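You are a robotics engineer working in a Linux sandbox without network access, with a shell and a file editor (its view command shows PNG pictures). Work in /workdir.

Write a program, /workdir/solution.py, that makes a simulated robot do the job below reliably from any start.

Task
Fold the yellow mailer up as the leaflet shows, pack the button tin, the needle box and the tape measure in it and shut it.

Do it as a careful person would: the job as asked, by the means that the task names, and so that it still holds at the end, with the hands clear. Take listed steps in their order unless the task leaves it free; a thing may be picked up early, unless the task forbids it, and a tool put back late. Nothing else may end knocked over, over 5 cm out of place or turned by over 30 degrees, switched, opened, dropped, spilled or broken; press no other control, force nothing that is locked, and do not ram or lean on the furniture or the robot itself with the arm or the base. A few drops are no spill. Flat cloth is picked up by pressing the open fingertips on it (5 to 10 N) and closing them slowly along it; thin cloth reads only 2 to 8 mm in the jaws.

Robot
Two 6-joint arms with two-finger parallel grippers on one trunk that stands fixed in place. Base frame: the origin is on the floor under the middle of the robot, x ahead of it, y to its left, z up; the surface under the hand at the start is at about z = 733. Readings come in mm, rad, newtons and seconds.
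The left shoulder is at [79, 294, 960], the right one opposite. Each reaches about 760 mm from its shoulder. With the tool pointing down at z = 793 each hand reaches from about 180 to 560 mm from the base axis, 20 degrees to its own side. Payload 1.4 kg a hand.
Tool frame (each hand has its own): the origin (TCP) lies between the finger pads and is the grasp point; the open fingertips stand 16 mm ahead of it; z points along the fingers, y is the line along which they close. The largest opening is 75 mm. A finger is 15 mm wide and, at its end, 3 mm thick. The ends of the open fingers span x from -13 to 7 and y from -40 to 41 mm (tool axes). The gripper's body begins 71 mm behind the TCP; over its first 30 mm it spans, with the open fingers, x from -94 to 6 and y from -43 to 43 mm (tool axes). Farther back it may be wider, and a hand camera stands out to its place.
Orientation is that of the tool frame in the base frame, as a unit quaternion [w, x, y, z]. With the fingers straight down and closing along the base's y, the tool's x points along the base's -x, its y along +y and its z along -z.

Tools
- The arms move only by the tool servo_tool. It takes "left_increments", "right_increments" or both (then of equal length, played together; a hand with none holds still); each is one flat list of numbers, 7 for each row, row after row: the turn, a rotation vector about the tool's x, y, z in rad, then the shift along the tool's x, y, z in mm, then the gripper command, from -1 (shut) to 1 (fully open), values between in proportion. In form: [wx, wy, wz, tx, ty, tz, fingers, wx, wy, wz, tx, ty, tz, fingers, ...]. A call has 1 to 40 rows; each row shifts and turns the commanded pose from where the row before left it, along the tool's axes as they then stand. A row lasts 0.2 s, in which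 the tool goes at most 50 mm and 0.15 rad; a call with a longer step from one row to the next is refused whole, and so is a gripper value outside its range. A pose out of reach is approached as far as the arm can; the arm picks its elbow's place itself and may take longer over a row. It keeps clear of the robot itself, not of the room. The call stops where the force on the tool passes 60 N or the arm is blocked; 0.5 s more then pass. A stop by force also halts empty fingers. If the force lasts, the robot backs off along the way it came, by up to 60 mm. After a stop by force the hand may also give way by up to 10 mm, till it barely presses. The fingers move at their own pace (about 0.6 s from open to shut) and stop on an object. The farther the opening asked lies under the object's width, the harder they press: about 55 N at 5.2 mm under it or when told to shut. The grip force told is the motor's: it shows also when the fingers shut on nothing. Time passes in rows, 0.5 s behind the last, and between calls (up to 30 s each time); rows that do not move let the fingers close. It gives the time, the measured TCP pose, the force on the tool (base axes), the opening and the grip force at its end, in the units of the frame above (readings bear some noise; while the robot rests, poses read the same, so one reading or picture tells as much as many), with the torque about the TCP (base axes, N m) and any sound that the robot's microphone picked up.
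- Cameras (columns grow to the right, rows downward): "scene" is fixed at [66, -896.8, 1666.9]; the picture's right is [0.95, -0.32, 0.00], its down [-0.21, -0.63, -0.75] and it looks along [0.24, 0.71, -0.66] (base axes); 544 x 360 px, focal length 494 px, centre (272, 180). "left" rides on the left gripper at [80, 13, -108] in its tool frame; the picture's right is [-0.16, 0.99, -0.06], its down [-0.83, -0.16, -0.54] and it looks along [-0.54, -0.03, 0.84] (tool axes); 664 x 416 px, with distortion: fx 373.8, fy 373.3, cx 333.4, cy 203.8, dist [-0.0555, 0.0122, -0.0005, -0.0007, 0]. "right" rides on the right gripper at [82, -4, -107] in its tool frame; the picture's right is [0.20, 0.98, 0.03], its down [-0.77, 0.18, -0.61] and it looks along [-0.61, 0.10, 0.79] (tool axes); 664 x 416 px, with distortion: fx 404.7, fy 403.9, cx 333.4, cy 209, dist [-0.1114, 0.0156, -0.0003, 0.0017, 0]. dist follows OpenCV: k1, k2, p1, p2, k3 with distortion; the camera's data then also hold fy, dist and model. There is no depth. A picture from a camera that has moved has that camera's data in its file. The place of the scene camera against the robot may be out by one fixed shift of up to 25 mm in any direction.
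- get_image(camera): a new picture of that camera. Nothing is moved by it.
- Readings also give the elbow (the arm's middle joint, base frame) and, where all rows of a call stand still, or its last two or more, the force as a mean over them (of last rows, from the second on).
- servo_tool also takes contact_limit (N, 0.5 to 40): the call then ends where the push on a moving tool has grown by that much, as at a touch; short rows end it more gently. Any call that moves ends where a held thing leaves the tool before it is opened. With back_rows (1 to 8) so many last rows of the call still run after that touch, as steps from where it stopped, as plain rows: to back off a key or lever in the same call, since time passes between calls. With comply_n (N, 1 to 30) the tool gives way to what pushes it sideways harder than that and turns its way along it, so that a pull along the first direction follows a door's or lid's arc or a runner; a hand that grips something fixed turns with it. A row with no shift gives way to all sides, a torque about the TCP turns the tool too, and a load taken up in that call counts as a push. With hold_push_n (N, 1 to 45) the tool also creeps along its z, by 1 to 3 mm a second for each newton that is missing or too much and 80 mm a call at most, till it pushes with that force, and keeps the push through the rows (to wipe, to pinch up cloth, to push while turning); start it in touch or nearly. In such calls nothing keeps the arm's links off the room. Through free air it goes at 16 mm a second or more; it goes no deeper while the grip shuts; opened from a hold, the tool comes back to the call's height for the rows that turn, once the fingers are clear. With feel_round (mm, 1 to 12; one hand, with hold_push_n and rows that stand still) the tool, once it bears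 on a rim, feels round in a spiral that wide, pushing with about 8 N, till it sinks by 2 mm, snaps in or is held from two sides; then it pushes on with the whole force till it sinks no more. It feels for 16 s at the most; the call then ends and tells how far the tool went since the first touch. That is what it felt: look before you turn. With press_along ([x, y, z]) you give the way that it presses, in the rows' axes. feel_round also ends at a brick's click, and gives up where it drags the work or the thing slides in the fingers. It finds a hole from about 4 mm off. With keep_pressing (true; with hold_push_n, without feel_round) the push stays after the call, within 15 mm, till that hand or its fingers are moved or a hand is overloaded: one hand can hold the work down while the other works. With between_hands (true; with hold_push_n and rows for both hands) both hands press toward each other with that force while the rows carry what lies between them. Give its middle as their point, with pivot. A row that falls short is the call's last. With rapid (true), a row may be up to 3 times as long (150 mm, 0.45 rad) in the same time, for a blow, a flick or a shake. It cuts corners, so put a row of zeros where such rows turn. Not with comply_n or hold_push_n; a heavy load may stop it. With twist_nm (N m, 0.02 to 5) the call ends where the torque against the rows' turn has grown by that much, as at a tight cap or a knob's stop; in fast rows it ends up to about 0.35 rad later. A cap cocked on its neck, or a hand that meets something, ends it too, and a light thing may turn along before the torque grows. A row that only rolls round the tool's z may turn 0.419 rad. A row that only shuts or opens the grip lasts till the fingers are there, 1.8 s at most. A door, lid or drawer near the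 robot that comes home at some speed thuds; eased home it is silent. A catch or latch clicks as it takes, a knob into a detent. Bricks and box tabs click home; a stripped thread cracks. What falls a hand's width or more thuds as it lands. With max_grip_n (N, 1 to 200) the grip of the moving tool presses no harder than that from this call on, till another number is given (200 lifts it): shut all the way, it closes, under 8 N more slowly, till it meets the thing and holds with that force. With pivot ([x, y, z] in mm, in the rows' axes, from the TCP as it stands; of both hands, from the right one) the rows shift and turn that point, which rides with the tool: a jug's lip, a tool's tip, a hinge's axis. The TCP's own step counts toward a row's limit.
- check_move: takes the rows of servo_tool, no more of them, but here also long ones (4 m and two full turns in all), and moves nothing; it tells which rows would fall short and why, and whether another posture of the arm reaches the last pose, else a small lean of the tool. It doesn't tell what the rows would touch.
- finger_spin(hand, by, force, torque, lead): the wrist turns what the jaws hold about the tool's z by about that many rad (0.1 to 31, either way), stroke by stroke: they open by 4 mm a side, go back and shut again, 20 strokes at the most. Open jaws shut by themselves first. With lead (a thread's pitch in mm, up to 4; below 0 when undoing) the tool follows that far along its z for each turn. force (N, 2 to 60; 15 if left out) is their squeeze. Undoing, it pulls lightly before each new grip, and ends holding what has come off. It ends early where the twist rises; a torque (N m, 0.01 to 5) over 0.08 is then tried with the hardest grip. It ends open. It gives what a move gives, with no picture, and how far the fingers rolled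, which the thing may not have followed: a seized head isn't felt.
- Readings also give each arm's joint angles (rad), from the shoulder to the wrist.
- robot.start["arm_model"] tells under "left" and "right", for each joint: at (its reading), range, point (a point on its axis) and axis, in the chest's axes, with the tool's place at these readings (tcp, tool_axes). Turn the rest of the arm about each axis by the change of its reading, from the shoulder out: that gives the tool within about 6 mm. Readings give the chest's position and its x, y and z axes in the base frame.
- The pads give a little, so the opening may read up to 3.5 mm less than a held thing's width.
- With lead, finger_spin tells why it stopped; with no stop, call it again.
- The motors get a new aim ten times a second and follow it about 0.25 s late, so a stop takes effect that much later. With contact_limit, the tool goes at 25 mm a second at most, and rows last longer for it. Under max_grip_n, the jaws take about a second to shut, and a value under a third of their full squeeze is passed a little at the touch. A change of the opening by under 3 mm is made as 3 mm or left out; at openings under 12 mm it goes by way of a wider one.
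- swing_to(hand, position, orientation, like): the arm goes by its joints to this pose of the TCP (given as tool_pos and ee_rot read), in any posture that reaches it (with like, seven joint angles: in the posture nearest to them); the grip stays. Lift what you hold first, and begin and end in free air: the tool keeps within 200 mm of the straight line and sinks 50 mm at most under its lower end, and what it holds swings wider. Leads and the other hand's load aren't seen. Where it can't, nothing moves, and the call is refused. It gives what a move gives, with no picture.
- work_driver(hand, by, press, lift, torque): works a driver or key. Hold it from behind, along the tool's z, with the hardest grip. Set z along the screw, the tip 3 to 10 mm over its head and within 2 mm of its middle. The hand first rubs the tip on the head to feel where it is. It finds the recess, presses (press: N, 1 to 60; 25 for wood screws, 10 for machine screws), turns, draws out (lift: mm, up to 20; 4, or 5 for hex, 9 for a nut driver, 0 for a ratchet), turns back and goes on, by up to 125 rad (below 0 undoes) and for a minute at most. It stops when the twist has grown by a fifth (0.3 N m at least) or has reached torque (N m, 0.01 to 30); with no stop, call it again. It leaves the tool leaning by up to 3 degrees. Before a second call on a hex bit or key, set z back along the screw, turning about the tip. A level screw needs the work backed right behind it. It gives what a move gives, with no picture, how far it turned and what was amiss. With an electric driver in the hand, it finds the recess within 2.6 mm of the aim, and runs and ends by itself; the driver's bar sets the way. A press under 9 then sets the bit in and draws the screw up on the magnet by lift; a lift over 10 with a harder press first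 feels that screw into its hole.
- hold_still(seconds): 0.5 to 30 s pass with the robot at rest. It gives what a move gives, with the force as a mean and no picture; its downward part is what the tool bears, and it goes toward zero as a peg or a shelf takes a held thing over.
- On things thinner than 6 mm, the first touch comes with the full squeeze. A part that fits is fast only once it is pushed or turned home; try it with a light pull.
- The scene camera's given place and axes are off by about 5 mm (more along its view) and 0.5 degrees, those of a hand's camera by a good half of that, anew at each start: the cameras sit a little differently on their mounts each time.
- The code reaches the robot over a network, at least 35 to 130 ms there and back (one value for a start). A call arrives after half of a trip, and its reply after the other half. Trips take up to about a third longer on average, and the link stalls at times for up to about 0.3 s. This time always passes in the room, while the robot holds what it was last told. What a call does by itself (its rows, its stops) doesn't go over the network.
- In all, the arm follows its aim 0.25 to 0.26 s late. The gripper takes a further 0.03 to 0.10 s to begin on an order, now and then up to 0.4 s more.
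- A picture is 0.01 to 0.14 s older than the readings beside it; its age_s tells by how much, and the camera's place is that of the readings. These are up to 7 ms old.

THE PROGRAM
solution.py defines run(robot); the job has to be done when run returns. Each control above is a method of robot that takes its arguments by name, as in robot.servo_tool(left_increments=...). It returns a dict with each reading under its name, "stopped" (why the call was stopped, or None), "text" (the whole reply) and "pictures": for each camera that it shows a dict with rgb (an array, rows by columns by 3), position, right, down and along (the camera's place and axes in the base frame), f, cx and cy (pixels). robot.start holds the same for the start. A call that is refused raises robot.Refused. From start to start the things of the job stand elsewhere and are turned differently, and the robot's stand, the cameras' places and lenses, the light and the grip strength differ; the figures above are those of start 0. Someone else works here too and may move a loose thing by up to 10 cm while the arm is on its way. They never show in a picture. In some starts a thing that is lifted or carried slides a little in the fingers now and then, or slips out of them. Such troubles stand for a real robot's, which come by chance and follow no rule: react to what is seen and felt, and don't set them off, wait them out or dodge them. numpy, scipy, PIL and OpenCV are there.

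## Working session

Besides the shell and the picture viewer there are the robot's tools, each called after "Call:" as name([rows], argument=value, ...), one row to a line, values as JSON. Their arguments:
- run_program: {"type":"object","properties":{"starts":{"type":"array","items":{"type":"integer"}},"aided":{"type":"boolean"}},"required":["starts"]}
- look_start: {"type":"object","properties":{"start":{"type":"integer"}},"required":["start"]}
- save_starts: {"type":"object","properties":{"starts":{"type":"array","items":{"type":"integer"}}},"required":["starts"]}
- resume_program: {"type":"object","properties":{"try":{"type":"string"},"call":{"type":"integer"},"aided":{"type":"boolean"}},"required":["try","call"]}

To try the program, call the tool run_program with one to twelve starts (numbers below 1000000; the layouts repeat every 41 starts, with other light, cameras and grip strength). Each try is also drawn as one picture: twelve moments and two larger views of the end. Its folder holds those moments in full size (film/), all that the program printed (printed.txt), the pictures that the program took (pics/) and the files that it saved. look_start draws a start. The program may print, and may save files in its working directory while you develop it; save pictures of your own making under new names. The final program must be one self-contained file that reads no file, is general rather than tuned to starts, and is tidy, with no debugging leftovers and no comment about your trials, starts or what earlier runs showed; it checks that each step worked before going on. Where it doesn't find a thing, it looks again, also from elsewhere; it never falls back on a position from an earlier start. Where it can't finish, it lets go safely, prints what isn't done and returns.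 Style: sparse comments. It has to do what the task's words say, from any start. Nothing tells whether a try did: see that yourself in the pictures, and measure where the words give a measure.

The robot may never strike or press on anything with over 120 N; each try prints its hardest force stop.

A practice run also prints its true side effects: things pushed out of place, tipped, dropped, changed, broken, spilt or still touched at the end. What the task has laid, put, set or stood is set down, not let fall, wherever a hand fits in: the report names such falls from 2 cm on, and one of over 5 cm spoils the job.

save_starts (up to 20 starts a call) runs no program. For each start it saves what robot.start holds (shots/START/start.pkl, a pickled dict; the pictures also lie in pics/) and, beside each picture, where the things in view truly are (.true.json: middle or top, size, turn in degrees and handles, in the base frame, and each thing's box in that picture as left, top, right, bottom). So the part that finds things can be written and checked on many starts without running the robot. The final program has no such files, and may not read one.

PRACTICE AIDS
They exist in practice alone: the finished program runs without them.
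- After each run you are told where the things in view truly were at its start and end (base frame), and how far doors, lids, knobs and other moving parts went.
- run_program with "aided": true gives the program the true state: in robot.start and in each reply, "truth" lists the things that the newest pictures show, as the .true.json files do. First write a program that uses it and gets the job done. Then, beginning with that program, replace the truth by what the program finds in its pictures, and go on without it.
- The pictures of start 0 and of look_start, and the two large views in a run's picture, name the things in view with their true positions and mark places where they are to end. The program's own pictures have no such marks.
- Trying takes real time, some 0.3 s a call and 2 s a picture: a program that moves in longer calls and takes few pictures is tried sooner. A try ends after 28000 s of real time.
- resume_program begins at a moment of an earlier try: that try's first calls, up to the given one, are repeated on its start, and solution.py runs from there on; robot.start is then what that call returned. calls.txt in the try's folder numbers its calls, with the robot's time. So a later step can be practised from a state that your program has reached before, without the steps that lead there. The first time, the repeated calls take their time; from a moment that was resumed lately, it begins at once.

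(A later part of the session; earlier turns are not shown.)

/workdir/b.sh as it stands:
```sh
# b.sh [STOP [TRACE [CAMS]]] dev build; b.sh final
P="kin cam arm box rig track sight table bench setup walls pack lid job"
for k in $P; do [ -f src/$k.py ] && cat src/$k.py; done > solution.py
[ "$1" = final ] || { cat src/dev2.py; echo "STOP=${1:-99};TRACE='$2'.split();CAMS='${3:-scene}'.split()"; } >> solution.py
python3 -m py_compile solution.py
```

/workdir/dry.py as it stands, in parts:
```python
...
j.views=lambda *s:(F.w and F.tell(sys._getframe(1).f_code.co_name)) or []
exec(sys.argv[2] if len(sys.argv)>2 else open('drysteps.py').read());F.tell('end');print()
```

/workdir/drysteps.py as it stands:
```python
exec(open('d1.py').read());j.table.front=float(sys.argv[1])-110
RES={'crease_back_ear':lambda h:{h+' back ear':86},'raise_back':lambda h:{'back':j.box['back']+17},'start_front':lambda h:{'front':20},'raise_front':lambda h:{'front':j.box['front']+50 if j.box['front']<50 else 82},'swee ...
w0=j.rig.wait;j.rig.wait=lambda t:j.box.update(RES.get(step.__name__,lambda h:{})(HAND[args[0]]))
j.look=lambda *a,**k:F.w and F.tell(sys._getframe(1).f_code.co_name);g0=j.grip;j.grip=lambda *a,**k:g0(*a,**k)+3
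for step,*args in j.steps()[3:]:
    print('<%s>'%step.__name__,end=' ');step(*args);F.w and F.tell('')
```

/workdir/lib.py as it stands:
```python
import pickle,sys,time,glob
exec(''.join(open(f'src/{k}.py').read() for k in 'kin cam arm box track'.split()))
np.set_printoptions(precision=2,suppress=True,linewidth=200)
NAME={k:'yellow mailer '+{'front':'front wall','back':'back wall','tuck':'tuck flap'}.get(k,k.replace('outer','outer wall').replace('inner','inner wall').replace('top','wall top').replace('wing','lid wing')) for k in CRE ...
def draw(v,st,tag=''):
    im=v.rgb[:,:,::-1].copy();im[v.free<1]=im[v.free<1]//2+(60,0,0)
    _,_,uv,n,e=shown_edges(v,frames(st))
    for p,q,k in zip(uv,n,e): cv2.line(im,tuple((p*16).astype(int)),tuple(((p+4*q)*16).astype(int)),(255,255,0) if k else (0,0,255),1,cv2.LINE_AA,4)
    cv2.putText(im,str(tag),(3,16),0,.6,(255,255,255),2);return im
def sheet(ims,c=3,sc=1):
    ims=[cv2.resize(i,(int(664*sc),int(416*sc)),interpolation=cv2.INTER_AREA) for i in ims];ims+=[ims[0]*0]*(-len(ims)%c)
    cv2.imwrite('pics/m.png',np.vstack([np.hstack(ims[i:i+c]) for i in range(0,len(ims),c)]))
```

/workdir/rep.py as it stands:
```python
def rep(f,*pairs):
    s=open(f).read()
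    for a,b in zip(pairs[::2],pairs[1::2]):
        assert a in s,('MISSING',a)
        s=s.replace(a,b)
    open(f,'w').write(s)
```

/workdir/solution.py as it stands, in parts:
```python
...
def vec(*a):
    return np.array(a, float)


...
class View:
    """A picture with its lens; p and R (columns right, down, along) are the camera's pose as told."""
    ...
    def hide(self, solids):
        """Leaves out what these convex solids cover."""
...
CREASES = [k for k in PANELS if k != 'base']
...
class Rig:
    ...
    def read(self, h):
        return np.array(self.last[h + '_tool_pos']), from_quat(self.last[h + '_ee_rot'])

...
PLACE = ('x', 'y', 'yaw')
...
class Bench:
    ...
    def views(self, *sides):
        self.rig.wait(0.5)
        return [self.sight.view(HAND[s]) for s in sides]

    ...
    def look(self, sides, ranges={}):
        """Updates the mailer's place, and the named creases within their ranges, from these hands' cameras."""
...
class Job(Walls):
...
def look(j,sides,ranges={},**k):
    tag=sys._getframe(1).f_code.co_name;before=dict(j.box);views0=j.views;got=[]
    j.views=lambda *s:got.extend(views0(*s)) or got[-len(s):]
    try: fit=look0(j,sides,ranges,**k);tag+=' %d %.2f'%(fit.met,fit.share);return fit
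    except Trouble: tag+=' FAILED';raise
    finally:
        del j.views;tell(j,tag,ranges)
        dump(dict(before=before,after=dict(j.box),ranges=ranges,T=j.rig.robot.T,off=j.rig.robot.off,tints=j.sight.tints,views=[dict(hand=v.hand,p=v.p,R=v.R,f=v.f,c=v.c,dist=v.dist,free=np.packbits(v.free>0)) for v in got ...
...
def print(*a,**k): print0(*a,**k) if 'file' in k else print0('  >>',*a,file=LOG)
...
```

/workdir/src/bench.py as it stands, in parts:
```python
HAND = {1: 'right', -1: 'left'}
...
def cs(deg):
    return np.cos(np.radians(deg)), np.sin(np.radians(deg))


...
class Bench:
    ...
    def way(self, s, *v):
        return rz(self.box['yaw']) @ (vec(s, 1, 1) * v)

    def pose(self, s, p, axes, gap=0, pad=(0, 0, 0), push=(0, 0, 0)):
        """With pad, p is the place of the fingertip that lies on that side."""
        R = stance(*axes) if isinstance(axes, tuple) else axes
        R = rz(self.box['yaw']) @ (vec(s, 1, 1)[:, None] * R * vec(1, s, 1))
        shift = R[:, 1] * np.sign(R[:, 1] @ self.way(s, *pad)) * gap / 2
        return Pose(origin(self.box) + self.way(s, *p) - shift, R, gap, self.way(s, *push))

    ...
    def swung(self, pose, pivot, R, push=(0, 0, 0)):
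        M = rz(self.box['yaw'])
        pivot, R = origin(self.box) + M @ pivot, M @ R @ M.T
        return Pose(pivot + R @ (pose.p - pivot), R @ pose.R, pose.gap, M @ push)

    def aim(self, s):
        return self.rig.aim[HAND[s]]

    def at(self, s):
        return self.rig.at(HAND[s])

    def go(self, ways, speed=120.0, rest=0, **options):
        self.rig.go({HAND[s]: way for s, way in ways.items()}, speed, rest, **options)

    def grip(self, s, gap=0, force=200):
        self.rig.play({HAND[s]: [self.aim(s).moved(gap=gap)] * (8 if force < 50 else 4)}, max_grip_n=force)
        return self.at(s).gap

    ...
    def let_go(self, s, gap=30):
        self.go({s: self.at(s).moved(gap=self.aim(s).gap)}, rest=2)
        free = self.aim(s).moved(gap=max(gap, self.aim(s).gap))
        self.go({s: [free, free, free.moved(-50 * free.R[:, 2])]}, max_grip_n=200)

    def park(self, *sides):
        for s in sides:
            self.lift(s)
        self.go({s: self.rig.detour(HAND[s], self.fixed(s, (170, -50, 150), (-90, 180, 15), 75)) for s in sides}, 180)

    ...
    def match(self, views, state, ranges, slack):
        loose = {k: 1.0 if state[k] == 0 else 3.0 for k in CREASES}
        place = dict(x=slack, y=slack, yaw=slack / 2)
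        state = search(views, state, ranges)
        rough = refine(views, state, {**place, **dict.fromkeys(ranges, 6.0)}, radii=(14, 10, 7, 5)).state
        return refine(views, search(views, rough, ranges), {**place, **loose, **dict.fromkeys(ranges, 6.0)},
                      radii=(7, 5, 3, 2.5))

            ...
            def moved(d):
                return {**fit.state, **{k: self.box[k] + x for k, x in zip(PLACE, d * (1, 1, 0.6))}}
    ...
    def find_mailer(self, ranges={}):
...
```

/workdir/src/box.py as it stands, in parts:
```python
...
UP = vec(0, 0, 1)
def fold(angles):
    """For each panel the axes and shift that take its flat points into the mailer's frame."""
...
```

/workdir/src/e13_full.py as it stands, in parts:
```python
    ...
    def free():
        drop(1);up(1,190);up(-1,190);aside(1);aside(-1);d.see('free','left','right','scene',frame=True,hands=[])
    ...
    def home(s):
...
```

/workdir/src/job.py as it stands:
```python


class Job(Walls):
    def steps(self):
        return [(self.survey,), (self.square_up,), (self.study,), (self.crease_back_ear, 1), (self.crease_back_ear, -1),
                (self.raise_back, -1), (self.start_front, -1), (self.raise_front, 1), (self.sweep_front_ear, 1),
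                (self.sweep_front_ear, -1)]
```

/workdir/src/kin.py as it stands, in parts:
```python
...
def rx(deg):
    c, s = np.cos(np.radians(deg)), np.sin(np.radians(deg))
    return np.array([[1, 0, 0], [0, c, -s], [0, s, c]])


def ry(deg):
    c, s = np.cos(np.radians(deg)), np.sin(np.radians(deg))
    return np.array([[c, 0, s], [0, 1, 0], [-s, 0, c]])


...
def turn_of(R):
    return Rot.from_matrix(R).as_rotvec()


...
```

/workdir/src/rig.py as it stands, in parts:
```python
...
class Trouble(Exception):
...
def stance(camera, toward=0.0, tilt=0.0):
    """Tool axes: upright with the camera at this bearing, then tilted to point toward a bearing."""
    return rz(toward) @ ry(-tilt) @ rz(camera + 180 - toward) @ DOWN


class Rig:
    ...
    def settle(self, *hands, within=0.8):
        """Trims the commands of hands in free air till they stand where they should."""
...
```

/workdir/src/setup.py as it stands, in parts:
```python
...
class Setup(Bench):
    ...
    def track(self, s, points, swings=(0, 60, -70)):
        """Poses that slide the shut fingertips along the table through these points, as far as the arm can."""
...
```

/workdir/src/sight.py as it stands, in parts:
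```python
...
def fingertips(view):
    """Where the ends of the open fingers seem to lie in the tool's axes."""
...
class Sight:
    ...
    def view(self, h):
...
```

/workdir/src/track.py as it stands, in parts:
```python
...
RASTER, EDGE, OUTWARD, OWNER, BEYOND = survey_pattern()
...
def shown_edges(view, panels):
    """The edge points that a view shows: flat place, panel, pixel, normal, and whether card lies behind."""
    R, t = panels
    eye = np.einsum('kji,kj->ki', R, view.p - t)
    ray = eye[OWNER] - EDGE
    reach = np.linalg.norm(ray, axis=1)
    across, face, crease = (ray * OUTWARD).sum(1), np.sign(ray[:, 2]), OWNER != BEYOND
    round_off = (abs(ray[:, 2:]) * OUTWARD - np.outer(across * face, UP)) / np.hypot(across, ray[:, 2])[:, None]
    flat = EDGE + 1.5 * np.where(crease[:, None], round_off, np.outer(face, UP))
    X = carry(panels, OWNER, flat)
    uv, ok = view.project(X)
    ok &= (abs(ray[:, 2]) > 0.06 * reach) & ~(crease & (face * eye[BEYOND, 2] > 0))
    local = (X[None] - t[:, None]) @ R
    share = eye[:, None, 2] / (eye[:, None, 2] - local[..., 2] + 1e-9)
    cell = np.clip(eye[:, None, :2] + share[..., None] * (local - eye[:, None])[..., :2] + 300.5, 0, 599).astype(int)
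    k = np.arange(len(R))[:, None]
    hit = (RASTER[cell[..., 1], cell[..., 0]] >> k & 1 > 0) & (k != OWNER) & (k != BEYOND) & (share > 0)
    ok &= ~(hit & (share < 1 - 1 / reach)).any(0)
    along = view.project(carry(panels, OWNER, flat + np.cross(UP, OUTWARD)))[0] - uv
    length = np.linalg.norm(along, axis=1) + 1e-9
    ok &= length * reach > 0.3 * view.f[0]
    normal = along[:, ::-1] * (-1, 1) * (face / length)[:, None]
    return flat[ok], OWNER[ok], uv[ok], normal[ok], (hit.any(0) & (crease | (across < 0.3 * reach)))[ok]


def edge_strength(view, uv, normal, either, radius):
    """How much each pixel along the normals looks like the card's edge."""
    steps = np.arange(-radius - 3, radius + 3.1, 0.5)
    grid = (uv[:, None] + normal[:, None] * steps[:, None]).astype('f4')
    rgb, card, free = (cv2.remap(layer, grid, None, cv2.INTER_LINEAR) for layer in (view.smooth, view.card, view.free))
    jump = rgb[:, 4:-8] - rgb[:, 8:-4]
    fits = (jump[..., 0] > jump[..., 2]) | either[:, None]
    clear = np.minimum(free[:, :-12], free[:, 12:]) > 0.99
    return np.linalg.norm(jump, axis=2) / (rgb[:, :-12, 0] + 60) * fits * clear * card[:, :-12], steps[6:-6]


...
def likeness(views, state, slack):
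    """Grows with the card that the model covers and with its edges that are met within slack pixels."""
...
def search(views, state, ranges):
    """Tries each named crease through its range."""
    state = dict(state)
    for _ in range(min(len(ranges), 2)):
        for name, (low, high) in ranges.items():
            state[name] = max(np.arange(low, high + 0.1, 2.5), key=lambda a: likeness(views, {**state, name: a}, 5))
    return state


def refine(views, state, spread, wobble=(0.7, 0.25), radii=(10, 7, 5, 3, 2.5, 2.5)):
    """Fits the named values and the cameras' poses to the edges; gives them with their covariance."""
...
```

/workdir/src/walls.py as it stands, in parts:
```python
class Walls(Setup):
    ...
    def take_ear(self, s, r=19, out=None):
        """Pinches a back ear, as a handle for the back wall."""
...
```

```bash
cd /workdir && cat src/cam.py; grep -n get_image runs/074_start7/calls.txt | tail -3; tail -3 runs/074_start7/calls.txt; ls runs/074_start7/pics/*.png | wc -l; ls runs/074_start7/pics/*.png | tail -3; head -3 runs/074_start7/calls.txt
```

```text
class View:
    """A picture with its lens; p and R (columns right, down, along) are the camera's pose as told."""

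    def __init__(self, pic, tint=(0.5, 1.0)):
        self.rgb = np.ascontiguousarray(pic['rgb'], np.uint8)
        self.h, self.w = self.rgb.shape[:2]
        self.f = vec(pic['f'], pic.get('fy', pic['f']))
        self.c = vec(pic['cx'] - 0.5, pic['cy'] - 0.5)
        self.dist = np.array(pic.get('dist', [0] * 5), float)
        self.p = np.array(pic['position'], float)
        self.R = Rot.from_matrix(np.array([pic['right'], pic['down'], pic['along']]).T).as_matrix()
        self.smooth = cv2.GaussianBlur(self.rgb.astype('f4'), (0, 0), 0.7)
        r, g, b = cv2.split(cv2.GaussianBlur(self.smooth, (0, 0), 0.8))
        self.card = ((b < (tint[0] + 0.2) * g - 8) & (g < 1.25 * tint[1] * r) & (g > 0.5 * tint[1] * r)).astype('f4')
        self.free = np.ones((self.h, self.w), 'f4')
        self.hide([])

    def hide(self, solids):
        """Leaves out what these convex solids cover."""
        for corners in solids:
            X = (corners - self.p) @ self.R
            X = X[X[:, 2] > 20]
            if len(X) > 2:
                hull = cv2.convexHull(self.pixels(X)[0].astype('i4'))
                cv2.fillPoly(self.free, [hull], 0)
                cv2.polylines(self.free, [hull], True, 0, 12)
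        lit = self.smooth.max(2) > 45
        self.votes = cv2.resize(np.where(self.card > 0, 1, -1.0 * lit) * self.free, None, fx=0.5, fy=0.5)

    def nudged(self, d):
        """The same picture from a camera shifted (mm) and turned (deg) in its own axes."""
        other = copy.copy(self)
        other.p, other.R = self.p + self.R @ d[:3], self.R @ turn(np.radians(d[3:]))
        return other

    def project(self, X):
        return self.pixels((X - self.p) @ self.R)

    def pixels(self, X):
        """Pixels of points in the camera's axes, and whether they lie in the picture."""
        z = np.maximum(X[..., 2], 1.0)
        x, y = X[..., 0] / z, X[..., 1] / z
        k1, k2, p1, p2, k3 = self.dist
        r2 = np.minimum(x * x + y * y, 2.0)
        k = 1 + r2 * (k1 + r2 * (k2 + r2 * k3))
        uv = np.stack([x * k + 2 * p1 * x * y + p2 * (r2 + 2 * x * x),
                       y * k + p1 * (r2 + 2 * y * y) + 2 * p2 * x * y], -1) * self.f + self.c
        seen = (X[..., 2] > 20) & (r2 < 2) & (uv > 2).all(-1) & (uv < vec(self.w, self.h) - 3).all(-1)
        return uv, seen

    def rays(self, uv):
        K = np.array([[self.f[0], 0, self.c[0]], [0, self.f[1], self.c[1]], [0, 0, 1]])
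        stop = (cv2.TERM_CRITERIA_COUNT, 20, 0)
        xy = cv2.undistortPointsIter(np.asarray(uv, float).reshape(-1, 1, 2), K, self.dist, None, None, stop)
        return np.c_[xy[:, 0], np.ones(len(xy))]
434:434 663.6 s get_image
436:436 665.4 s get_image
444:444 685.8 s get_image
445 688.4 s servo_tool
446 690.4 s servo_tool
447 691.5 s hold_still
37
runs/074_start7/pics/483_left.png
runs/074_start7/pics/485_left.png
runs/074_start7/pics/494_left.png
1 3.0 s servo_tool
2 4.1 s hold_still
3 4.2 s get_image
```

```bash
cd /workdir && cat > lk.py <<'E'
# lk.py RUN n... : redo looks offline, draw -> pics/m.png
import pickle,sys,glob,os,time
exec(open('solution.py').read().split('import pickle')[0]);exec(open('lib.py').read().split('\n',2)[2])
SHORT=lambda k:''.join({'left':'L','right':'R','front':'f','back':'b','ear':'E','outer':'o','inner':'i','top':'t','wing':'W'}.get(w,w) for w in k.split())
def load(run,n):
    run=sorted(glob.glob(f'runs/{run}*'))[0];d=pickle.load(open(f'{run}/look{int(n):04d}.pkl','rb'))
    calls=[int(l.split()[0]) for l in open(run+'/calls.txt') if 'get_image' in l];pics=sorted(glob.glob(run+'/pics/*.png'),key=lambda f:int(f.split('/')[-1].split('_')[0]))
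    of=dict(zip(calls[::-1],pics[::-1]));views=[]
    for i,v in enumerate(d['views']):
        f=of[int(n)-len(d['views'])+1+i];assert v['hand'] in f
        w=View(dict(rgb=cv2.imread(f)[:,:,::-1],f=v['f'][0],fy=v['f'][1],cx=v['c'][0]+.5,cy=v['c'][1]+.5,dist=v['dist'],position=v['p'],right=v['R'][:,0],down=v['R'][:,1],along=v['R'][:,2]),np.median(d['tints'][v['hand']],0))
        w.free=np.unpackbits(v['free']).reshape(w.free.shape).astype('f4');w.hide([]);w.hand=v['hand'];views.append(w)
    d['views']=views;T=d['T'];m=T.get('yellow mailer')
    d['true']={**d['after'],**{k:T[NAME[k]]['now'] for k in CREASES if NAME[k] in T}}
    if m: d['true'].update(zip(PLACE,vec(*m['centre'][:2],m['yaw'])+d['off']))
    return d
def redo(d,ranges=None):
    j=Job.__new__(Job);j.box=dict(d['before']);j.views=lambda *s:d['views']
    return j.look([],d['ranges'] if ranges is None else ranges)
def diff(a,b,lim=2): return ' '.join('%s=%.0f(%.0f)'%(SHORT(k),a[k],b[k]) for k in a if abs(a[k]-b[k])>=lim)
if __name__=='__main__':
    ims=[]
    for n in sys.argv[2:]:
        d=load(sys.argv[1],n)
        try: fit=redo(d);print(n,fit.met,round(fit.share,2),'before',diff(d['before'],d['true']),'| after',diff(fit.state,d['true']));ims+=[draw(v,fit.state,n) for v in fit.views]
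        except Trouble as e: print(n,e,diff(d['before'],d['true']));ims+=[draw(v,d['true'],n) for v in d['views']]
    sheet(ims,2,1 if len(ims)<=4 else .75)
E
python3 lk.py 074 395 421
```

```text
395 553 0.56 before x=405(398) y=-2(-0) RbE=87(84) | after x=401(398) lid=-6(-2) RbE=86(84)
421 758 0.7 before x=399(396) f=91(82) b=40(38) RbE=87(84) | after x=399(396) RbE=86(84) LfE=103(-1)
```

View /workdir/pics/m.png

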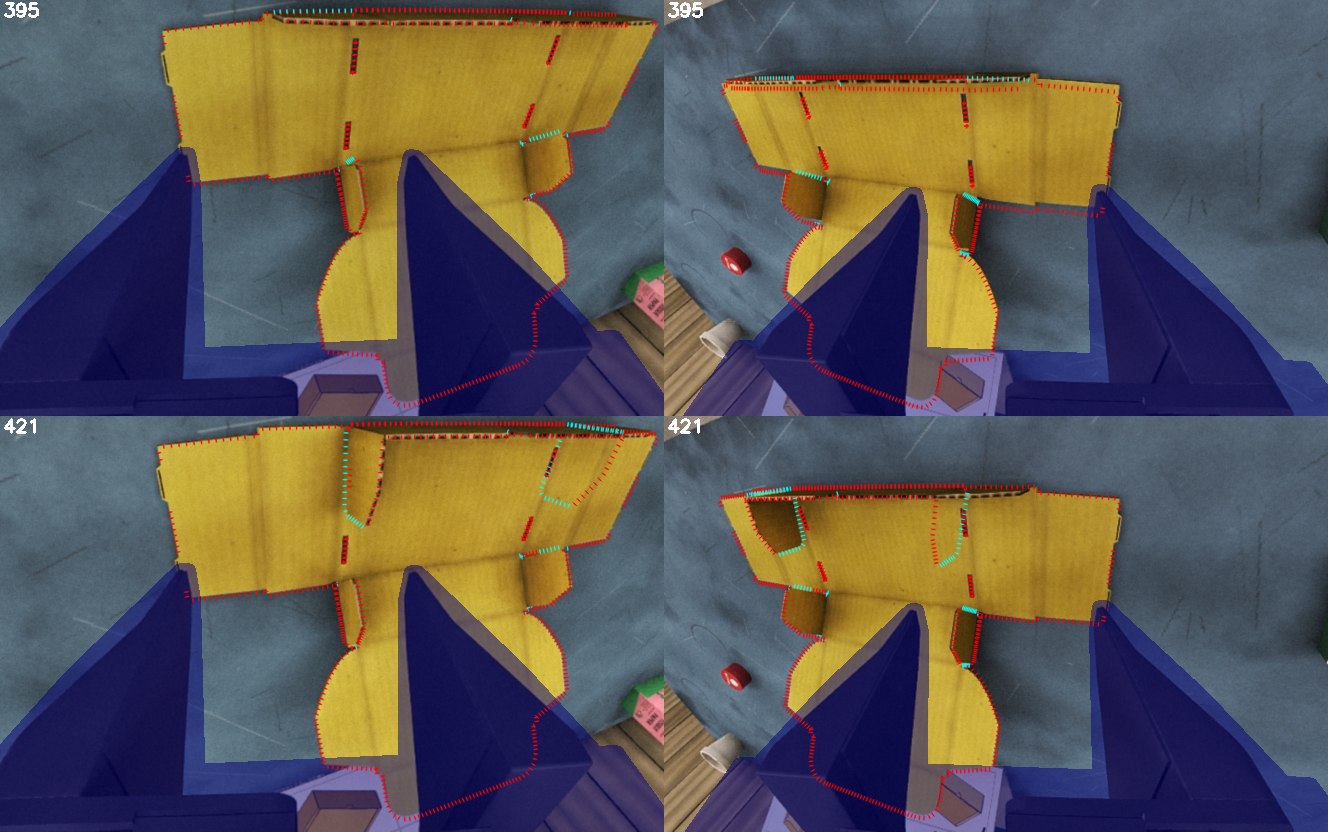

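```bash
cd /workdir && cat > lk2.py <<'E'
# lk2.py RUN: camera pose error at each look against truth
import sys;exec(open('lk.py').read().split("if __name__")[0])
run=sorted(glob.glob(f'runs/{sys.argv[1]}*'))[0]
for f in sorted(glob.glob(run+'/look*.pkl')):
    n=int(f[-8:-4]);d=load(sys.argv[1],n);o=[]
    for v in d['views']:
        fit=refine([v],d['true'],{},(3,1.5),(14,10,7,5,3,2.5));w=fit.views[0]
        tip=vec(0,0,147);e=(w.p+w.R@tip-v.p-v.R@tip)
        o.append('%s %.2f tip(%.1f %.1f %.1f) rot(%.1f %.1f %.1f)'%(v.hand[0],fit.share,*e,*np.degrees(turn_of(w.R@v.R.T))))
    print(n,(' '*47 if o[0][0]=='l' else '')+' | '.join(o))
E
python3 lk2.py 074
```

```text
228 r 0.98 tip(-0.2 0.6 -0.8) rot(-0.0 -0.1 0.2) | l 0.99 tip(0.3 -0.1 0.1) rot(0.0 -0.0 -0.0)
233 r 0.99 tip(0.1 0.2 0.4) rot(-0.2 0.0 -0.2)
242 r 0.99 tip(-0.6 1.8 -0.0) rot(-0.3 -0.0 0.1)
245 r 0.97 tip(0.2 0.2 0.5) rot(-0.2 -0.1 -0.1)
254 r 0.80 tip(-1.0 -0.1 -2.2) rot(0.1 -0.5 0.2)
262 r 0.95 tip(-0.3 0.3 -0.5) rot(-0.1 0.1 0.2) | l 0.99 tip(-0.2 -0.7 -0.3) rot(0.0 0.0 -0.1)
267                                                l 0.99 tip(-0.2 1.3 -0.0) rot(0.0 -0.1 0.2)
276                                                l 0.91 tip(-1.2 0.2 -0.3) rot(-0.1 0.0 -0.1)
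284 r 0.95 tip(-0.1 0.3 -0.6) rot(-0.0 0.0 0.1) | l 0.92 tip(0.3 -0.0 0.2) rot(0.1 0.1 0.0)
298                                                l 0.93 tip(0.1 0.7 -0.5) rot(-0.1 -0.0 -0.1)
310                                                l 0.94 tip(0.7 0.2 -0.4) rot(-0.1 -0.1 -0.2)
322                                                l 0.89 tip(0.4 -0.5 -0.6) rot(-0.0 -0.1 -0.3)
329 r 0.94 tip(0.3 0.1 -0.9) rot(0.1 0.2 0.0) | l 0.97 tip(1.0 -0.5 -0.0) rot(0.1 0.1 -0.3)
340 r 0.90 tip(1.9 -0.5 -0.4) rot(-0.1 0.1 1.0) | l 0.90 tip(-1.5 -1.2 -0.0) rot(0.0 0.3 0.7)
358 r 0.91 tip(0.7 -0.9 -1.1) rot(0.1 -0.0 0.5) | l 0.90 tip(0.1 -1.0 -0.4) rot(-0.0 0.2 0.2)
363 r 0.93 tip(0.7 -0.9 -0.9) rot(0.0 0.0 0.5) | l 0.91 tip(0.0 -1.0 -0.5) rot(-0.0 0.2 0.2)
384 r 0.79 tip(-2.6 -1.1 1.6) rot(-0.3 -0.1 0.2) | l 0.88 tip(-1.8 -1.2 1.7) rot(0.1 0.3 0.3)
395 r 0.68 tip(-2.1 1.1 0.1) rot(-0.1 -0.2 0.1) | l 0.52 tip(-9.3 1.9 8.2) rot(1.0 -0.8 -0.1)
400 r 0.69 tip(-2.1 1.0 0.2) rot(-0.1 -0.2 0.0) | l 0.51 tip(-9.4 1.9 8.3) rot(1.1 -0.8 -0.1)
405 r 0.75 tip(0.6 0.0 3.1) rot(-0.3 0.7 0.6)
413 r 0.69 tip(-1.3 -1.3 0.9) rot(-0.0 -0.3 0.6)
421 r 0.69 tip(-0.7 -0.4 3.1) rot(-0.4 0.3 0.4) | l 0.72 tip(-3.1 0.5 3.6) rot(0.4 0.3 0.7)
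426                                                l 0.86 tip(-1.3 0.3 2.6) rot(0.1 0.4 0.4)
434                                                l 0.85 tip(-1.6 0.1 3.2) rot(0.3 0.5 0.6)
436                                                l 0.83 tip(-1.8 0.1 3.3) rot(0.3 0.5 0.6)
444                                                l 0.83 tip(-1.7 0.9 3.1) rot(0.2 0.4 0.5)
```

```bash
cd /workdir && python3 - <<'E'
exec(open('lk.py').read().split("if __name__")[0])
d=load('074',395);ims=[]
for v,(x,y) in zip(d['views'],((230,0),(260,50))):
    for im in(v.rgb[:,:,::-1],draw(v,d['true']),np.repeat(v.card[...,None]*255,3,2).astype('u1')):
        ims.append(cv2.resize(im[y:y+55,x:x+166],None,fx=4,fy=4,interpolation=cv2.INTER_NEAREST))
cv2.imwrite('pics/m.png',np.hstack([np.vstack(ims[:3]),np.vstack(ims[3:])]))
print(d['views'][1].rgb[66:88,300].T)
E
```

```text
[[ 58  53  51  49  50  49  52  52  54  60  59  60  88 133 106  66  67 131 159 156 160 156]
 [ 67  62  61  57  58  53  52  47  45  46  44  45  68 108  83  45  42  99 125 120 125 119]
 [ 75  71  68  64  62  58  50  34  23  17  13  12  32  71  47  12   2  43  51  38  41  36]]
```

View /workdir/pics/m.png

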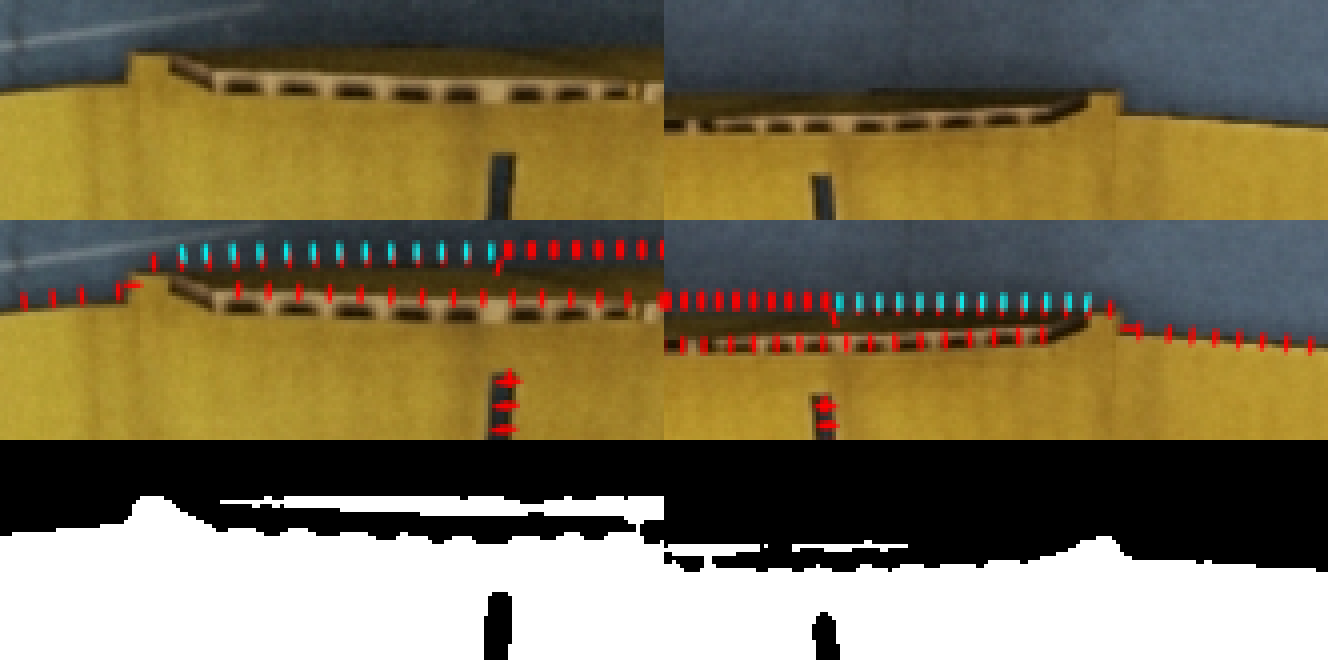

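```bash
cd /workdir && cat > lk3.py <<'E'
# lk3.py RUN...: redo all looks, list the poor ones
import sys;exec(open('lk.py').read().split("if __name__")[0]);S=[]
for r in sys.argv[1:]:
  for run in sorted(glob.glob(f'runs/{r}*')):
    for f in sorted(glob.glob(run+'/look*.pkl')):
        n=int(f[-8:-4]);d=load(run[5:],n)
        try: fit=redo(d)
        except Trouble: print(run[5:],n,'FAILED');continue
        S.append(fit.share);e=diff({k:fit.state[k] for k in PLACE},d['true'],2.5)+' '+diff({k:fit.state[k] for k in d['ranges']},d['true'],4)
        if e.strip() or fit.share<.7: print(run[5:],n,fit.met,round(fit.share,2),e)
print(len(S),np.mean(S))
E
python3 - <<'E'
from rep import rep
rep('src/cam.py','''        self.free = np.ones''','''        self.warm = np.maximum(self.card, (b < (0.55 + 0.45 * tint[0] * tint[1]) * r - 4) & (g < 1.3 * tint[1] * r))
        self.free = np.ones''',"lit = self.smooth.max(2) > 45","other = (self.smooth.max(2) > 45) & (self.warm == 0)","np.where(self.card > 0, 1, -1.0 * lit) * self.free","(self.card - other) * self.free")
rep('src/track.py',"(view.smooth, view.card, view.free)","(view.smooth, view.warm, view.free)")
E
sh b.sh 9; python3 lk3.py 073 074
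```

```text
073_start7 126 645 0.99 y=-81(-78) 
073_start7 142 598 0.95 y=-78(-75) 
074_start7 400 505 0.5 x=404(398) f=86(81)
074_start7 421 826 0.8  LfE=7(-1)
32 0.9120851472095098
```

```bash
cd /workdir && python3 - <<'E'
exec(open('lk.py').read().split("if __name__")[0])
d=load('074',400);ims=[];fit=redo(d);print(diff(d['before'],d['true'],1),'|',diff(fit.state,d['true'],1))
for v,(x,y) in zip(fit.views,((230,0),(260,50))):
    for im in(draw(v,fit.state),np.repeat(v.warm[...,None]*255,3,2).astype('u1')):
        ims.append(cv2.resize(im[y:y+55,x:x+166],None,fx=4,fy=4,interpolation=cv2.INTER_NEAREST))
cv2.imwrite('pics/m.png',np.hstack([np.vstack(ims[:2]),np.vstack(ims[2:])]))
j=Job.__new__(Job)
for dx in(-4,-2,0,2,4,6,8):
    st={**d['true'],'x':d['true']['x']+dx};f=j.match(d['views'],st,d['ranges'],4.);print(dx,'search',diff(search(d['views'],st,d['ranges']),st),f.met,round(f.share,2),diff(f.state,d['true'],1.5),round(likeness(d['views'],st,0)),round(likeness(d['views'],st,2)))
E
```

```text
x=401(398) y=-2(-0) b=40(41) lid=0(-2) RbE=87(84) | x=404(398) f=86(81) b=44(41) lid=-6(-2) Ro=-5(0) RbE=86(84) Lo=-3(0) Lt=3(-0) Li=3(0) LbE=87(89) LW=-2(0)
-4 search f=88(81) RfE=15(-1) 755 0.78 b=39(41) RbE=86(84) 2101 2147
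-2 search f=85(81) RfE=2(-1) 763 0.78 b=39(41) RbE=86(84) RfE=7(-1) 2158 2387
0 search RfE=12(-1) 761 0.78 b=39(41) RbE=86(84) RfE=8(-1) 2209 2676
2 search RfE=12(-1) 616 0.79 f=79(81) b=39(41) RbE=86(84) RfE=8(-1) 2225 2714
4 search RfE=10(-1) 631 0.75 b=39(41) RbE=86(84) RfE=8(-1) 2194 2538
6 search RfE=10(-1) 565 0.75 b=39(41) RbE=85(84) RfE=10(-1) 2162 2472
8 search f=88(81) 458 0.46 x=404(398) f=86(81) b=44(41) lid=-8(-2) RbE=86(84) RfE=-4(-1) LbE=86(89) 2133 2398
```

View /workdir/pics/m.png

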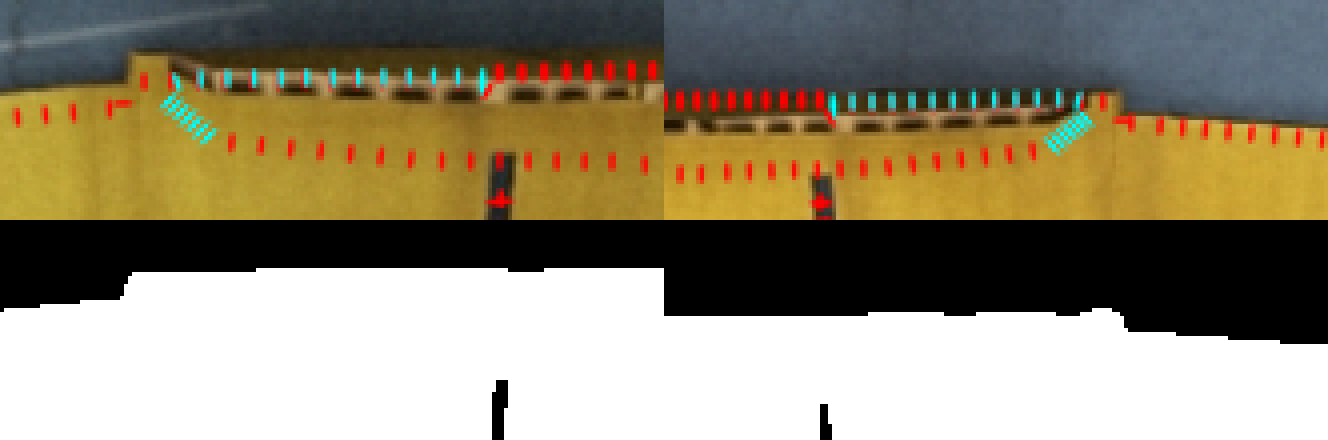

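```bash
cd /workdir && python3 - <<'E'
from rep import rep
rep('src/track.py','''pixel, normal, and whether card lies behind."""''','''pixel, normal and kind.
    The kind is 0 on the outline, 1 for a cut edge before card and 2 where card borders on card."""''',
'''    return flat[ok], OWNER[ok], uv[ok], normal[ok], (hit.any(0) & (crease | (across < 0.3 * reach)))[ok]''',
'''    kind = hit.any(0) * (1 + (crease | (across < 0.3 * reach)))
    return flat[ok], OWNER[ok], uv[ok], normal[ok], kind[ok]''',
'''    fits = (jump[..., 0] > jump[..., 2]) | either[:, None]
''','''    fits = ((jump[..., 0] > jump[..., 2]) | (kind == 2)[:, None]) * (1 - 0.85 * (kind == 0)[:, None] * card[:, 12:])
''')
s=open('src/track.py').read().replace('either','kind');open('src/track.py','w').write(s)
rep('lib.py','(255,255,0) if k else (0,0,255)','((0,0,255),(0,255,0),(255,255,0))[k]')
E
sh b.sh 9; python3 lk3.py 073 074; python3 lk.py 074 400 413 444;  cat t30.py | head -40
```

```text
073_start7 126 617 0.95 y=-81(-78) 
073_start7 142 574 0.91 y=-78(-75) 
074_start7 400 752 0.77  RfE=8(-1)
074_start7 421 814 0.79  LfE=7(-1)
32 0.8895647655012566
400 752 0.77 before x=401(398) RbE=87(84) | after b=38(41) RbE=86(84) RfE=8(-1)
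413 334 0.89 before x=399(396) b=40(38) RbE=87(84) RfE=2(89) | after RbE=86(84)
444 346 0.86 before b=40(38) RbE=87(84) LfE=0(94) | after 
exec(open('lib.py').read()+open('src/rig.py').read()+open('src/sight.py').read())
class Replay:
    def __init__(s,n):
        s.start=pickle.load(open(f'shots/{n}/start.pkl','rb'));s.L=pickle.load(open(f'runs/065_start{n}/log.pkl','rb'))
        s.rig=Rig(s);s.sight=Sight(s.rig);s.T={t['name']:t for e in s.L for t in e['truth']}
    def get_image(s,camera): return dict(pictures={camera:s.e['pic']})
    def view(s,i):
        s.e=e=s.L[i];g=s.rig;g.last,g.sent,g.lead=e['read'],e['sent'],e['lead'];return s.sight.view(e['cam'])
STARTS=(0,3,5,6,7,17,15,34)
def cal(n,show=False):
    r=Replay(n);S=r.sight;t=time.time();V=[r.view(i) for i in range(10)];m=r.T['yellow mailer']
    score,b=find_blank(V,730);print(n,'true',m['centre'],m['yaw'],'found %.2f'%score,[round(float(x)) for x in b.values()],'%.1fs'%(time.time()-t))
    S.places.append([b[k] for k in PLACE]);t=time.time()
    ok=[S.fix(v,b) for v in V];t1=time.time();b=S.calibrate(b);print('  ',np.array(ok,int),np.round(list(b.values()),1),'%.1f %.1fs'%(t1-t,time.time()-t1))
    V+=[r.view(i) for i in range(10,34)];t=time.time()
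    ok=[o or S.fix(S.placed(v),b) for v,o in zip(V,ok+[0]*24)];t1=time.time();b=S.calibrate(b);print('  ',''.join(map(str,np.array(ok,int))),np.round(list(b.values()),1),'%.1f %.1fs'%(t1-t,time.time()-t1))
    k=len(S.fixes);print('  ',np.linalg.norm(S.left[:6*k].reshape(-1,6),axis=1).round(0).astype(int),'tips',S.left[6*k:6*k+12].round(1),'prior %.1f'%np.sqrt((S.left[6*k+12:6*k+84]**2).mean()))
    if show: sheet([draw(S.placed(v),b,(i,o)) for i,(v,o) in enumerate(zip(V,ok)) if i in show],3,.8)
    return r,V,b
if __name__=='__main__':
    for n in STARTS: cal(n)
```

View /workdir/pics/m.png

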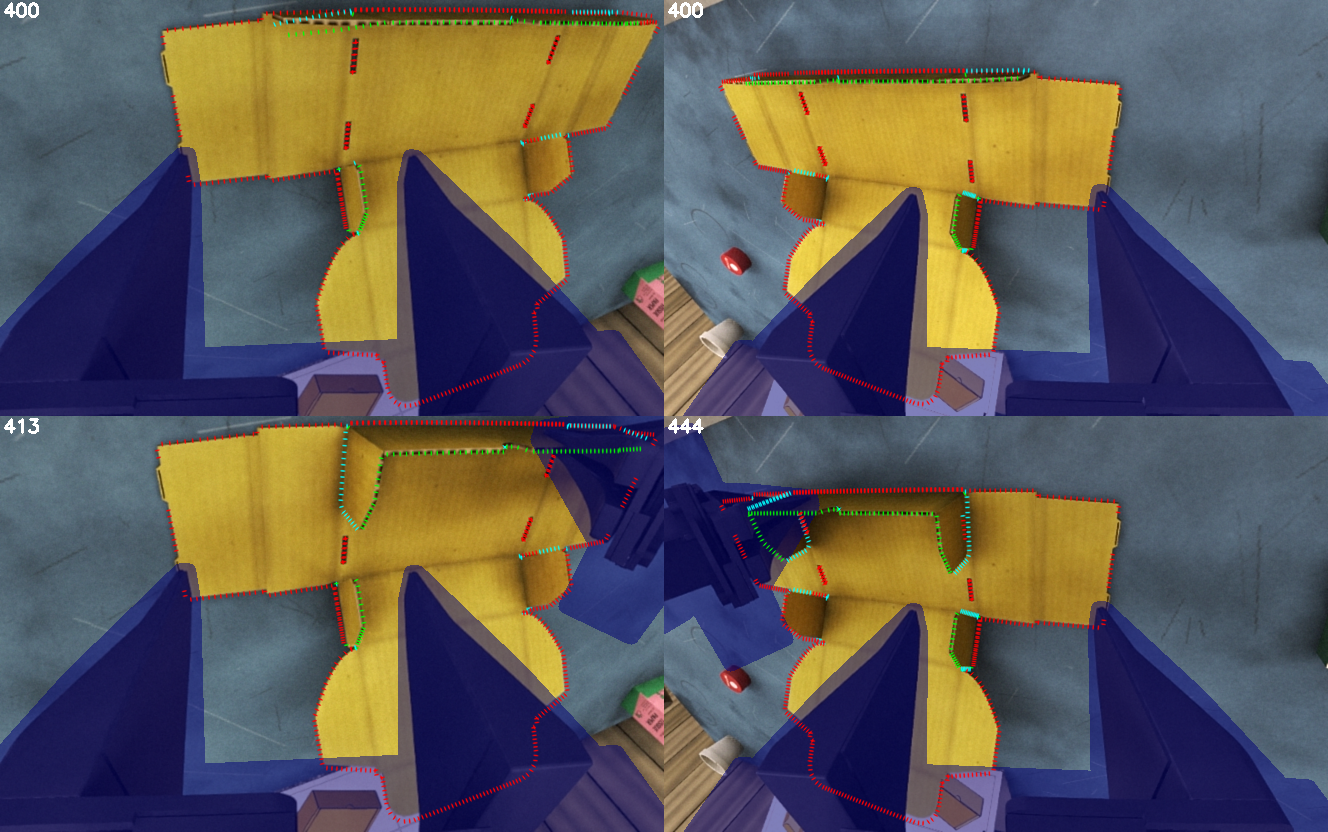

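```bash
cd /workdir && python3 - <<'E'
from rep import rep
rep('src/track.py',"    kind = hit.any(0) * (1 + (crease | (across < 0.3 * reach)))","    kind = np.where(hit.any(0), 1 + (crease | (across < 0.3 * reach)), (OWNER == 0) & ~crease)",
'''    """Tries each named crease through its range."""
    state = dict(state)
''','''    """Tries the named creases through their ranges, all together and then one by one."""
    trials = [{**state, **{name: low + t * (high - low) for name, (low, high) in ranges.items()}}
              for t in np.linspace(0, 1, 25 * (len(ranges) > 1))]
    state = max([dict(state)] + trials, key=lambda trial: likeness(views, trial, 5))
''')
rep('src/bench.py',"(170, -50, 150)","(170, -72, 150)")
rep('b.sh','walls pack','walls sides pack')
E
cat > src/sides.py <<'E'


class Sides(Walls):
    """Rolls the side walls over the ears and locks their tabs in the slots."""

    def prop_back(self, s):
        """Holds the back wall upright, and the mailer down, by a back ear."""
        pinch = self.take_ear(s, 25, 27)
        self.go({s: [self.swung(pinch, (0, 59, 1.5), rx(a), (0, 0, -min(2 + a / 3, 9)))
                     for a in np.linspace(0, 91 - self.box['back'], 8)]}, 50)
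        self.go({s: self.aim(s).moved(push=-16 * UP)})
        self.box['back'] = 90

    def clamp_side(self, s):
        def pinch(z, gap, force=0):
            return self.pose(s, (95, 0.45 * (25 - z), z), (-90, 90, 26), gap, push=(0, 0, -force))

        self.go({s: [pinch(85, 36), pinch(25, 36)]})
        if not 5 < self.grip(s) < 14:
            raise Trouble('the side wall is not in the fingers')
        self.go({s: pinch(25, 0, 16)})

    def roll_side(self, s):
        def inner(wall, curl, r, tilt, gap, force):
            R, t = fold({'right outer': wall, 'right top': curl / 2, 'right inner': curl / 2})['right inner']
            p = R @ vec(160.1 + r, 0, -1.5 - 2.5 * max(0, cs(wall + curl)[1])) + t
            return self.pose(s, p, rx(28) @ stance(-90, 180, tilt), gap, (-1, 0, 0), force * R[:, 2])

        def outer(wall, r, tilt, gap, push=(0, 0, 0)):
            c, n = cs(wall)
            return self.pose(s, (101 + r * c, 0, r * n), rx(24) @ stance(-90, 180, tilt), gap, (1, 0, 0), push)

        wall, holding = self.box[HAND[s] + ' outer'], self.aim(-s)
        if wall < 22:
            # Tipping the whole blank a little lifts the flat wall's edge over the fingertips.
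            self.go({-s: self.swung(holding, (-98 * s, 0, 0), ry(-5 * s), (0, 0, -10))})
            under = inner(3, 0, 40, 40, 0, 0)
            self.go({s: [under.moved(self.way(s, 25, 0, 70)), under.moved(self.way(s, 25, 0, 0)), under]})
            self.go({s: inner(14, 2, 35, 38, 0, 0), -s: holding}, 50)
            self.go({s: [inner(25, 5, 30, 35, 0, 0.5), inner(45, 15, 30, 25, 30, 1), inner(65, 20, 30, 25, 60, 1.4),
                         inner(88, 28, 30, 25, 60, 1.7)]}, 60)
            self.go({s: inner(90, 60, 30, 25, 55, 4)}, 40)
        else:
            self.go({s: [outer(15, 50, 35, 75).moved(self.way(s, 40, 0, 80)), outer(15, 50, 35, 75)]})
            self.go({s: [outer(a, 44, 35, 75, (-a / 40, 0, 0)) for a in (45, 70, 90)]}, 50)
        self.go({s: [inner(90, 90, 30, 25, 48, 4.5), inner(90, 112, 31, 20, 42, 5), inner(90, 135, 33, 15, 36, 5)]}, 40)
        self.go({s: [outer(90, 20, 6, 34, (2, 0, -4)), outer(90, 9, 0, 33, (2, 0, -3))]}, 40, rest=2)
        self.go({s: outer(90, 9, 0, 16).moved(gap=33)})

    def lock_side(self, s):
        """Squeezes the doubled wall, then strokes it down between light fingers till its tabs click home."""
        def pinch(gap, push=(0, 0, 0)):
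            return self.pose(s, (95, -2, 14), (-90, 90, 27), gap, push=push)

        clicks = self.rig.clicks
        for _ in range(3 if self.grip(s) > 5 else 0):
            self.grip(s, 14)
            self.go({s: pinch(14)})
            self.grip(s, force=10)
            self.go({s: [pinch(0, (3, 0, -force)) for force in np.repeat((8, 16, 24), 4)]})
            self.go({s: self.at(s).moved(gap=0)}, rest=2)
            if self.rig.clicks > clicks:
                break
        self.let_go(s, 35)
        self.park(s)

    def seat_side(self, s):
        def top(z, force=0):
            return self.pose(s, (89.5, -4, z), (-90, 90, 27), push=(0, 0, -force))

        self.go({s: [top(75), top(63)]})
        self.rig.settle(HAND[s])
        self.go({s: [top(59, force) for force in np.repeat((6, 20, 28), 3)] + [top(59), top(90)]})

    def fold_side(self, s):
        creases = {HAND[s] + part: (0, 90) for part in (' outer', ' top', ' inner')}
        self.find_mailer({'back': (20, 95)})
        if self.box[HAND[-s] + ' outer'] > 80:
            self.clamp_side(-s)
        else:
            self.prop_back(-s)
        for _ in range(5):
            self.look([s], creases)
            wall, *curl = (self.box[name] for name in creases)
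            if wall > 83 and sum(curl) > 160:
                self.box.update(dict.fromkeys(creases, 90))
                self.seat_side(s)
                return self.let_go(-s, 36)
            self.roll_side(s)
            self.lock_side(s)
        raise Trouble('the %s side wall does not lock' % HAND[s])
E
python3 - <<'E'
from rep import rep
rep('src/job.py','Job(Walls)','Job(Sides)','(self.sweep_front_ear, -1)]','(self.sweep_front_ear, -1), (self.fold_side, 1), (self.fold_side, -1)]')
rep('drysteps.py',"g0(*a,**k)+3","g0(*a,**k)+6\nl0=j.lock_side;j.lock_side=lambda s:(l0(s),j.box.update({HAND[s]+k:min(90,j.box[HAND[s]+k]+50) for k in(' outer',' top',' inner')}))")
E
sh b.sh 11 "roll_side lock_side seat_side prop_back clamp_side" "scene left right"; python3 dry.py 405
```

```text
<crease_back_ear> <crease_back_ear> <raise_back> <start_front> <raise_front> <sweep_front_ear> <sweep_front_ear> <fold_side> <fold_side> end ; 
```

Call:
resume_program(try="074_start7", call=447, aided=true)

```text
start 7: the program ran to its end; ended at 782 s after 111 calls; force stops 0; side effects: mk box left back ear is still touched; mk box right inner is still touched; picture: runs/075_start7/film.png
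truly, at the start (base frame, mm): yellow mailer middle [553.0, -67.0, 728.0], turned 76.0 degrees; button tin middle [671.0, -401.0, 738.0], turned -22.0 degrees; yellow mailer inside top [549.0, -66.0, 729.0], turned 76.0 degrees; needle box middle [584.0, 292.0, 736.0], turned -95.0 degrees; tape measure middle [413.0, 263.0, 736.0], turned -35.0 degrees; yellow mailer right lid wing middle [411.0, 79.0, 728.0], turned to 0.0 degrees (shut 90.0, open 0.0); yellow mailer tuck flap middle [308.0, -5.0, 728.0], turned to -0.0 degrees (shut 90.0, open 0.0); yellow mailer lid middle [386.0, -25.0, 728.0], turned to -0.0 degrees (shut 90.0, open 0.0); yellow mailer right back ear middle [500.0, 71.0, 728.0], turned to 0.0 degrees (shut 90.0, open 0.0); yellow mailer back wall middle [469.0, -46.0, 728.0], turned to -0.0 degrees (shut 90.0, open 0.0); yellow mailer left lid wing middle [359.0, -128.0, 728.0], turned to 0.0 degrees (shut 90.0, open 0.0); yellow mailer right wall top middle [591.0, 85.0, 728.0], turned to 0.0 degrees (shut 90.0, open 0.0); yellow mailer right outer wall middle [584.0, 55.0, 728.0], turned to -0.0 degrees (shut 90.0, open 0.0); yellow mailer right inner wall middle [599.0, 115.0, 728.0], turned to 0.0 degrees (shut 90.0, open 0.0); yellow mailer left inner wall middle [507.0, -248.0, 728.0], turned to 0.0 degrees (shut 90.0, open 0.0); yellow mailer left back ear middle [441.0, -163.0, 728.0], turned to 0.0 degrees (shut 90.0, open 0.0)
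truly, at the end (base frame, mm): yellow mailer middle [415.0, -8.0, 733.0], turned -89.0 degrees; button tin middle [671.0, -401.0, 738.0], turned -22.0 degrees; needle box middle [419.0, 380.0, 736.0], turned 9.0 degrees; yellow mailer right outer wall middle [415.0, -107.0, 762.0], turned to 87.4 degrees (shut 90.0, open 0.0); yellow mailer right inner wall middle [414.0, -90.0, 771.0], turned to 100.0 degrees (shut 90.0, open 0.0); yellow mailer left back ear middle [446.0, 88.0, 761.0], turned to 89.4 degrees (shut 90.0, open 0.0); yellow mailer right front ear middle [380.0, -104.0, 761.0], turned to 89.2 degrees (shut 90.0, open 0.0); yellow mailer right wall top middle [413.0, -106.0, 792.0], turned to 51.6 degrees (shut 90.0, open 0.0); yellow mailer left outer wall middle [413.0, 118.0, 731.0], turned to 1.4 degrees (shut 90.0, open 0.0); yellow mailer left front ear middle [377.0, 85.0, 757.0], turned to 93.9 degrees (shut 90.0, open 0.0); yellow mailer left wall top middle [412.0, 148.0, 731.0], turned to -0.0 degrees (shut 90.0, open 0.0); yellow mailer left lid wing middle [474.0, 102.0, 848.0], turned to 0.0 degrees (shut 90.0, open 0.0); yellow mailer left inner wall middle [412.0, 179.0, 732.0], turned to 0.0 degrees (shut 90.0, open 0.0); yellow mailer front wall middle [352.0, -9.0, 757.0], turned to 85.7 degrees (shut 90.0, open 0.0); yellow mailer back wall middle [474.0, -7.0, 764.0], turned to 86.5 degrees (shut 90.0, open 0.0); yellow mailer right lid wing middle [477.0, -112.0, 852.0], turned to 0.0 degrees (shut 90.0, open 0.0)
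truly, parts that move: yellow mailer right lid wing turns from 90 (shut) to 0 (open) degrees: 0 at the start, 0 to 0 on the way, 0 at the end; yellow mailer tuck flap turns from 90 (shut) to 0 (open) degrees: -0 at the start, -0 to -0 on the way, 0 at the end; yellow mailer lid turns from 90 (shut) to 0 (open) degrees: -0 at the start, -2 to -0 on the way, -1 at the end; yellow mailer right back ear turns from 90 (shut) to 0 (open) degrees: 0 at the start, 0 to 143.6 on the way, 89.4 at the end; yellow mailer back wall turns from 90 (shut) to 0 (open) degrees: -0 at the start, -0 to 88.5 on the way, 86.5 at the end; yellow mailer left lid wing turns from 90 (shut) to 0 (open) degrees: 0 at the start, 0 to 0 on the way, 0 at the end; yellow mailer right wall top turns from 90 (shut) to 0 (open) degrees: 0 at the start, -0.1 to 71.7 on the way, 51.6 at the end; yellow mailer right outer wall turns from 90 (shut) to 0 (open) degrees: -0 at the start, -0.3 to 90.5 on the way, 87.4 at the end
```

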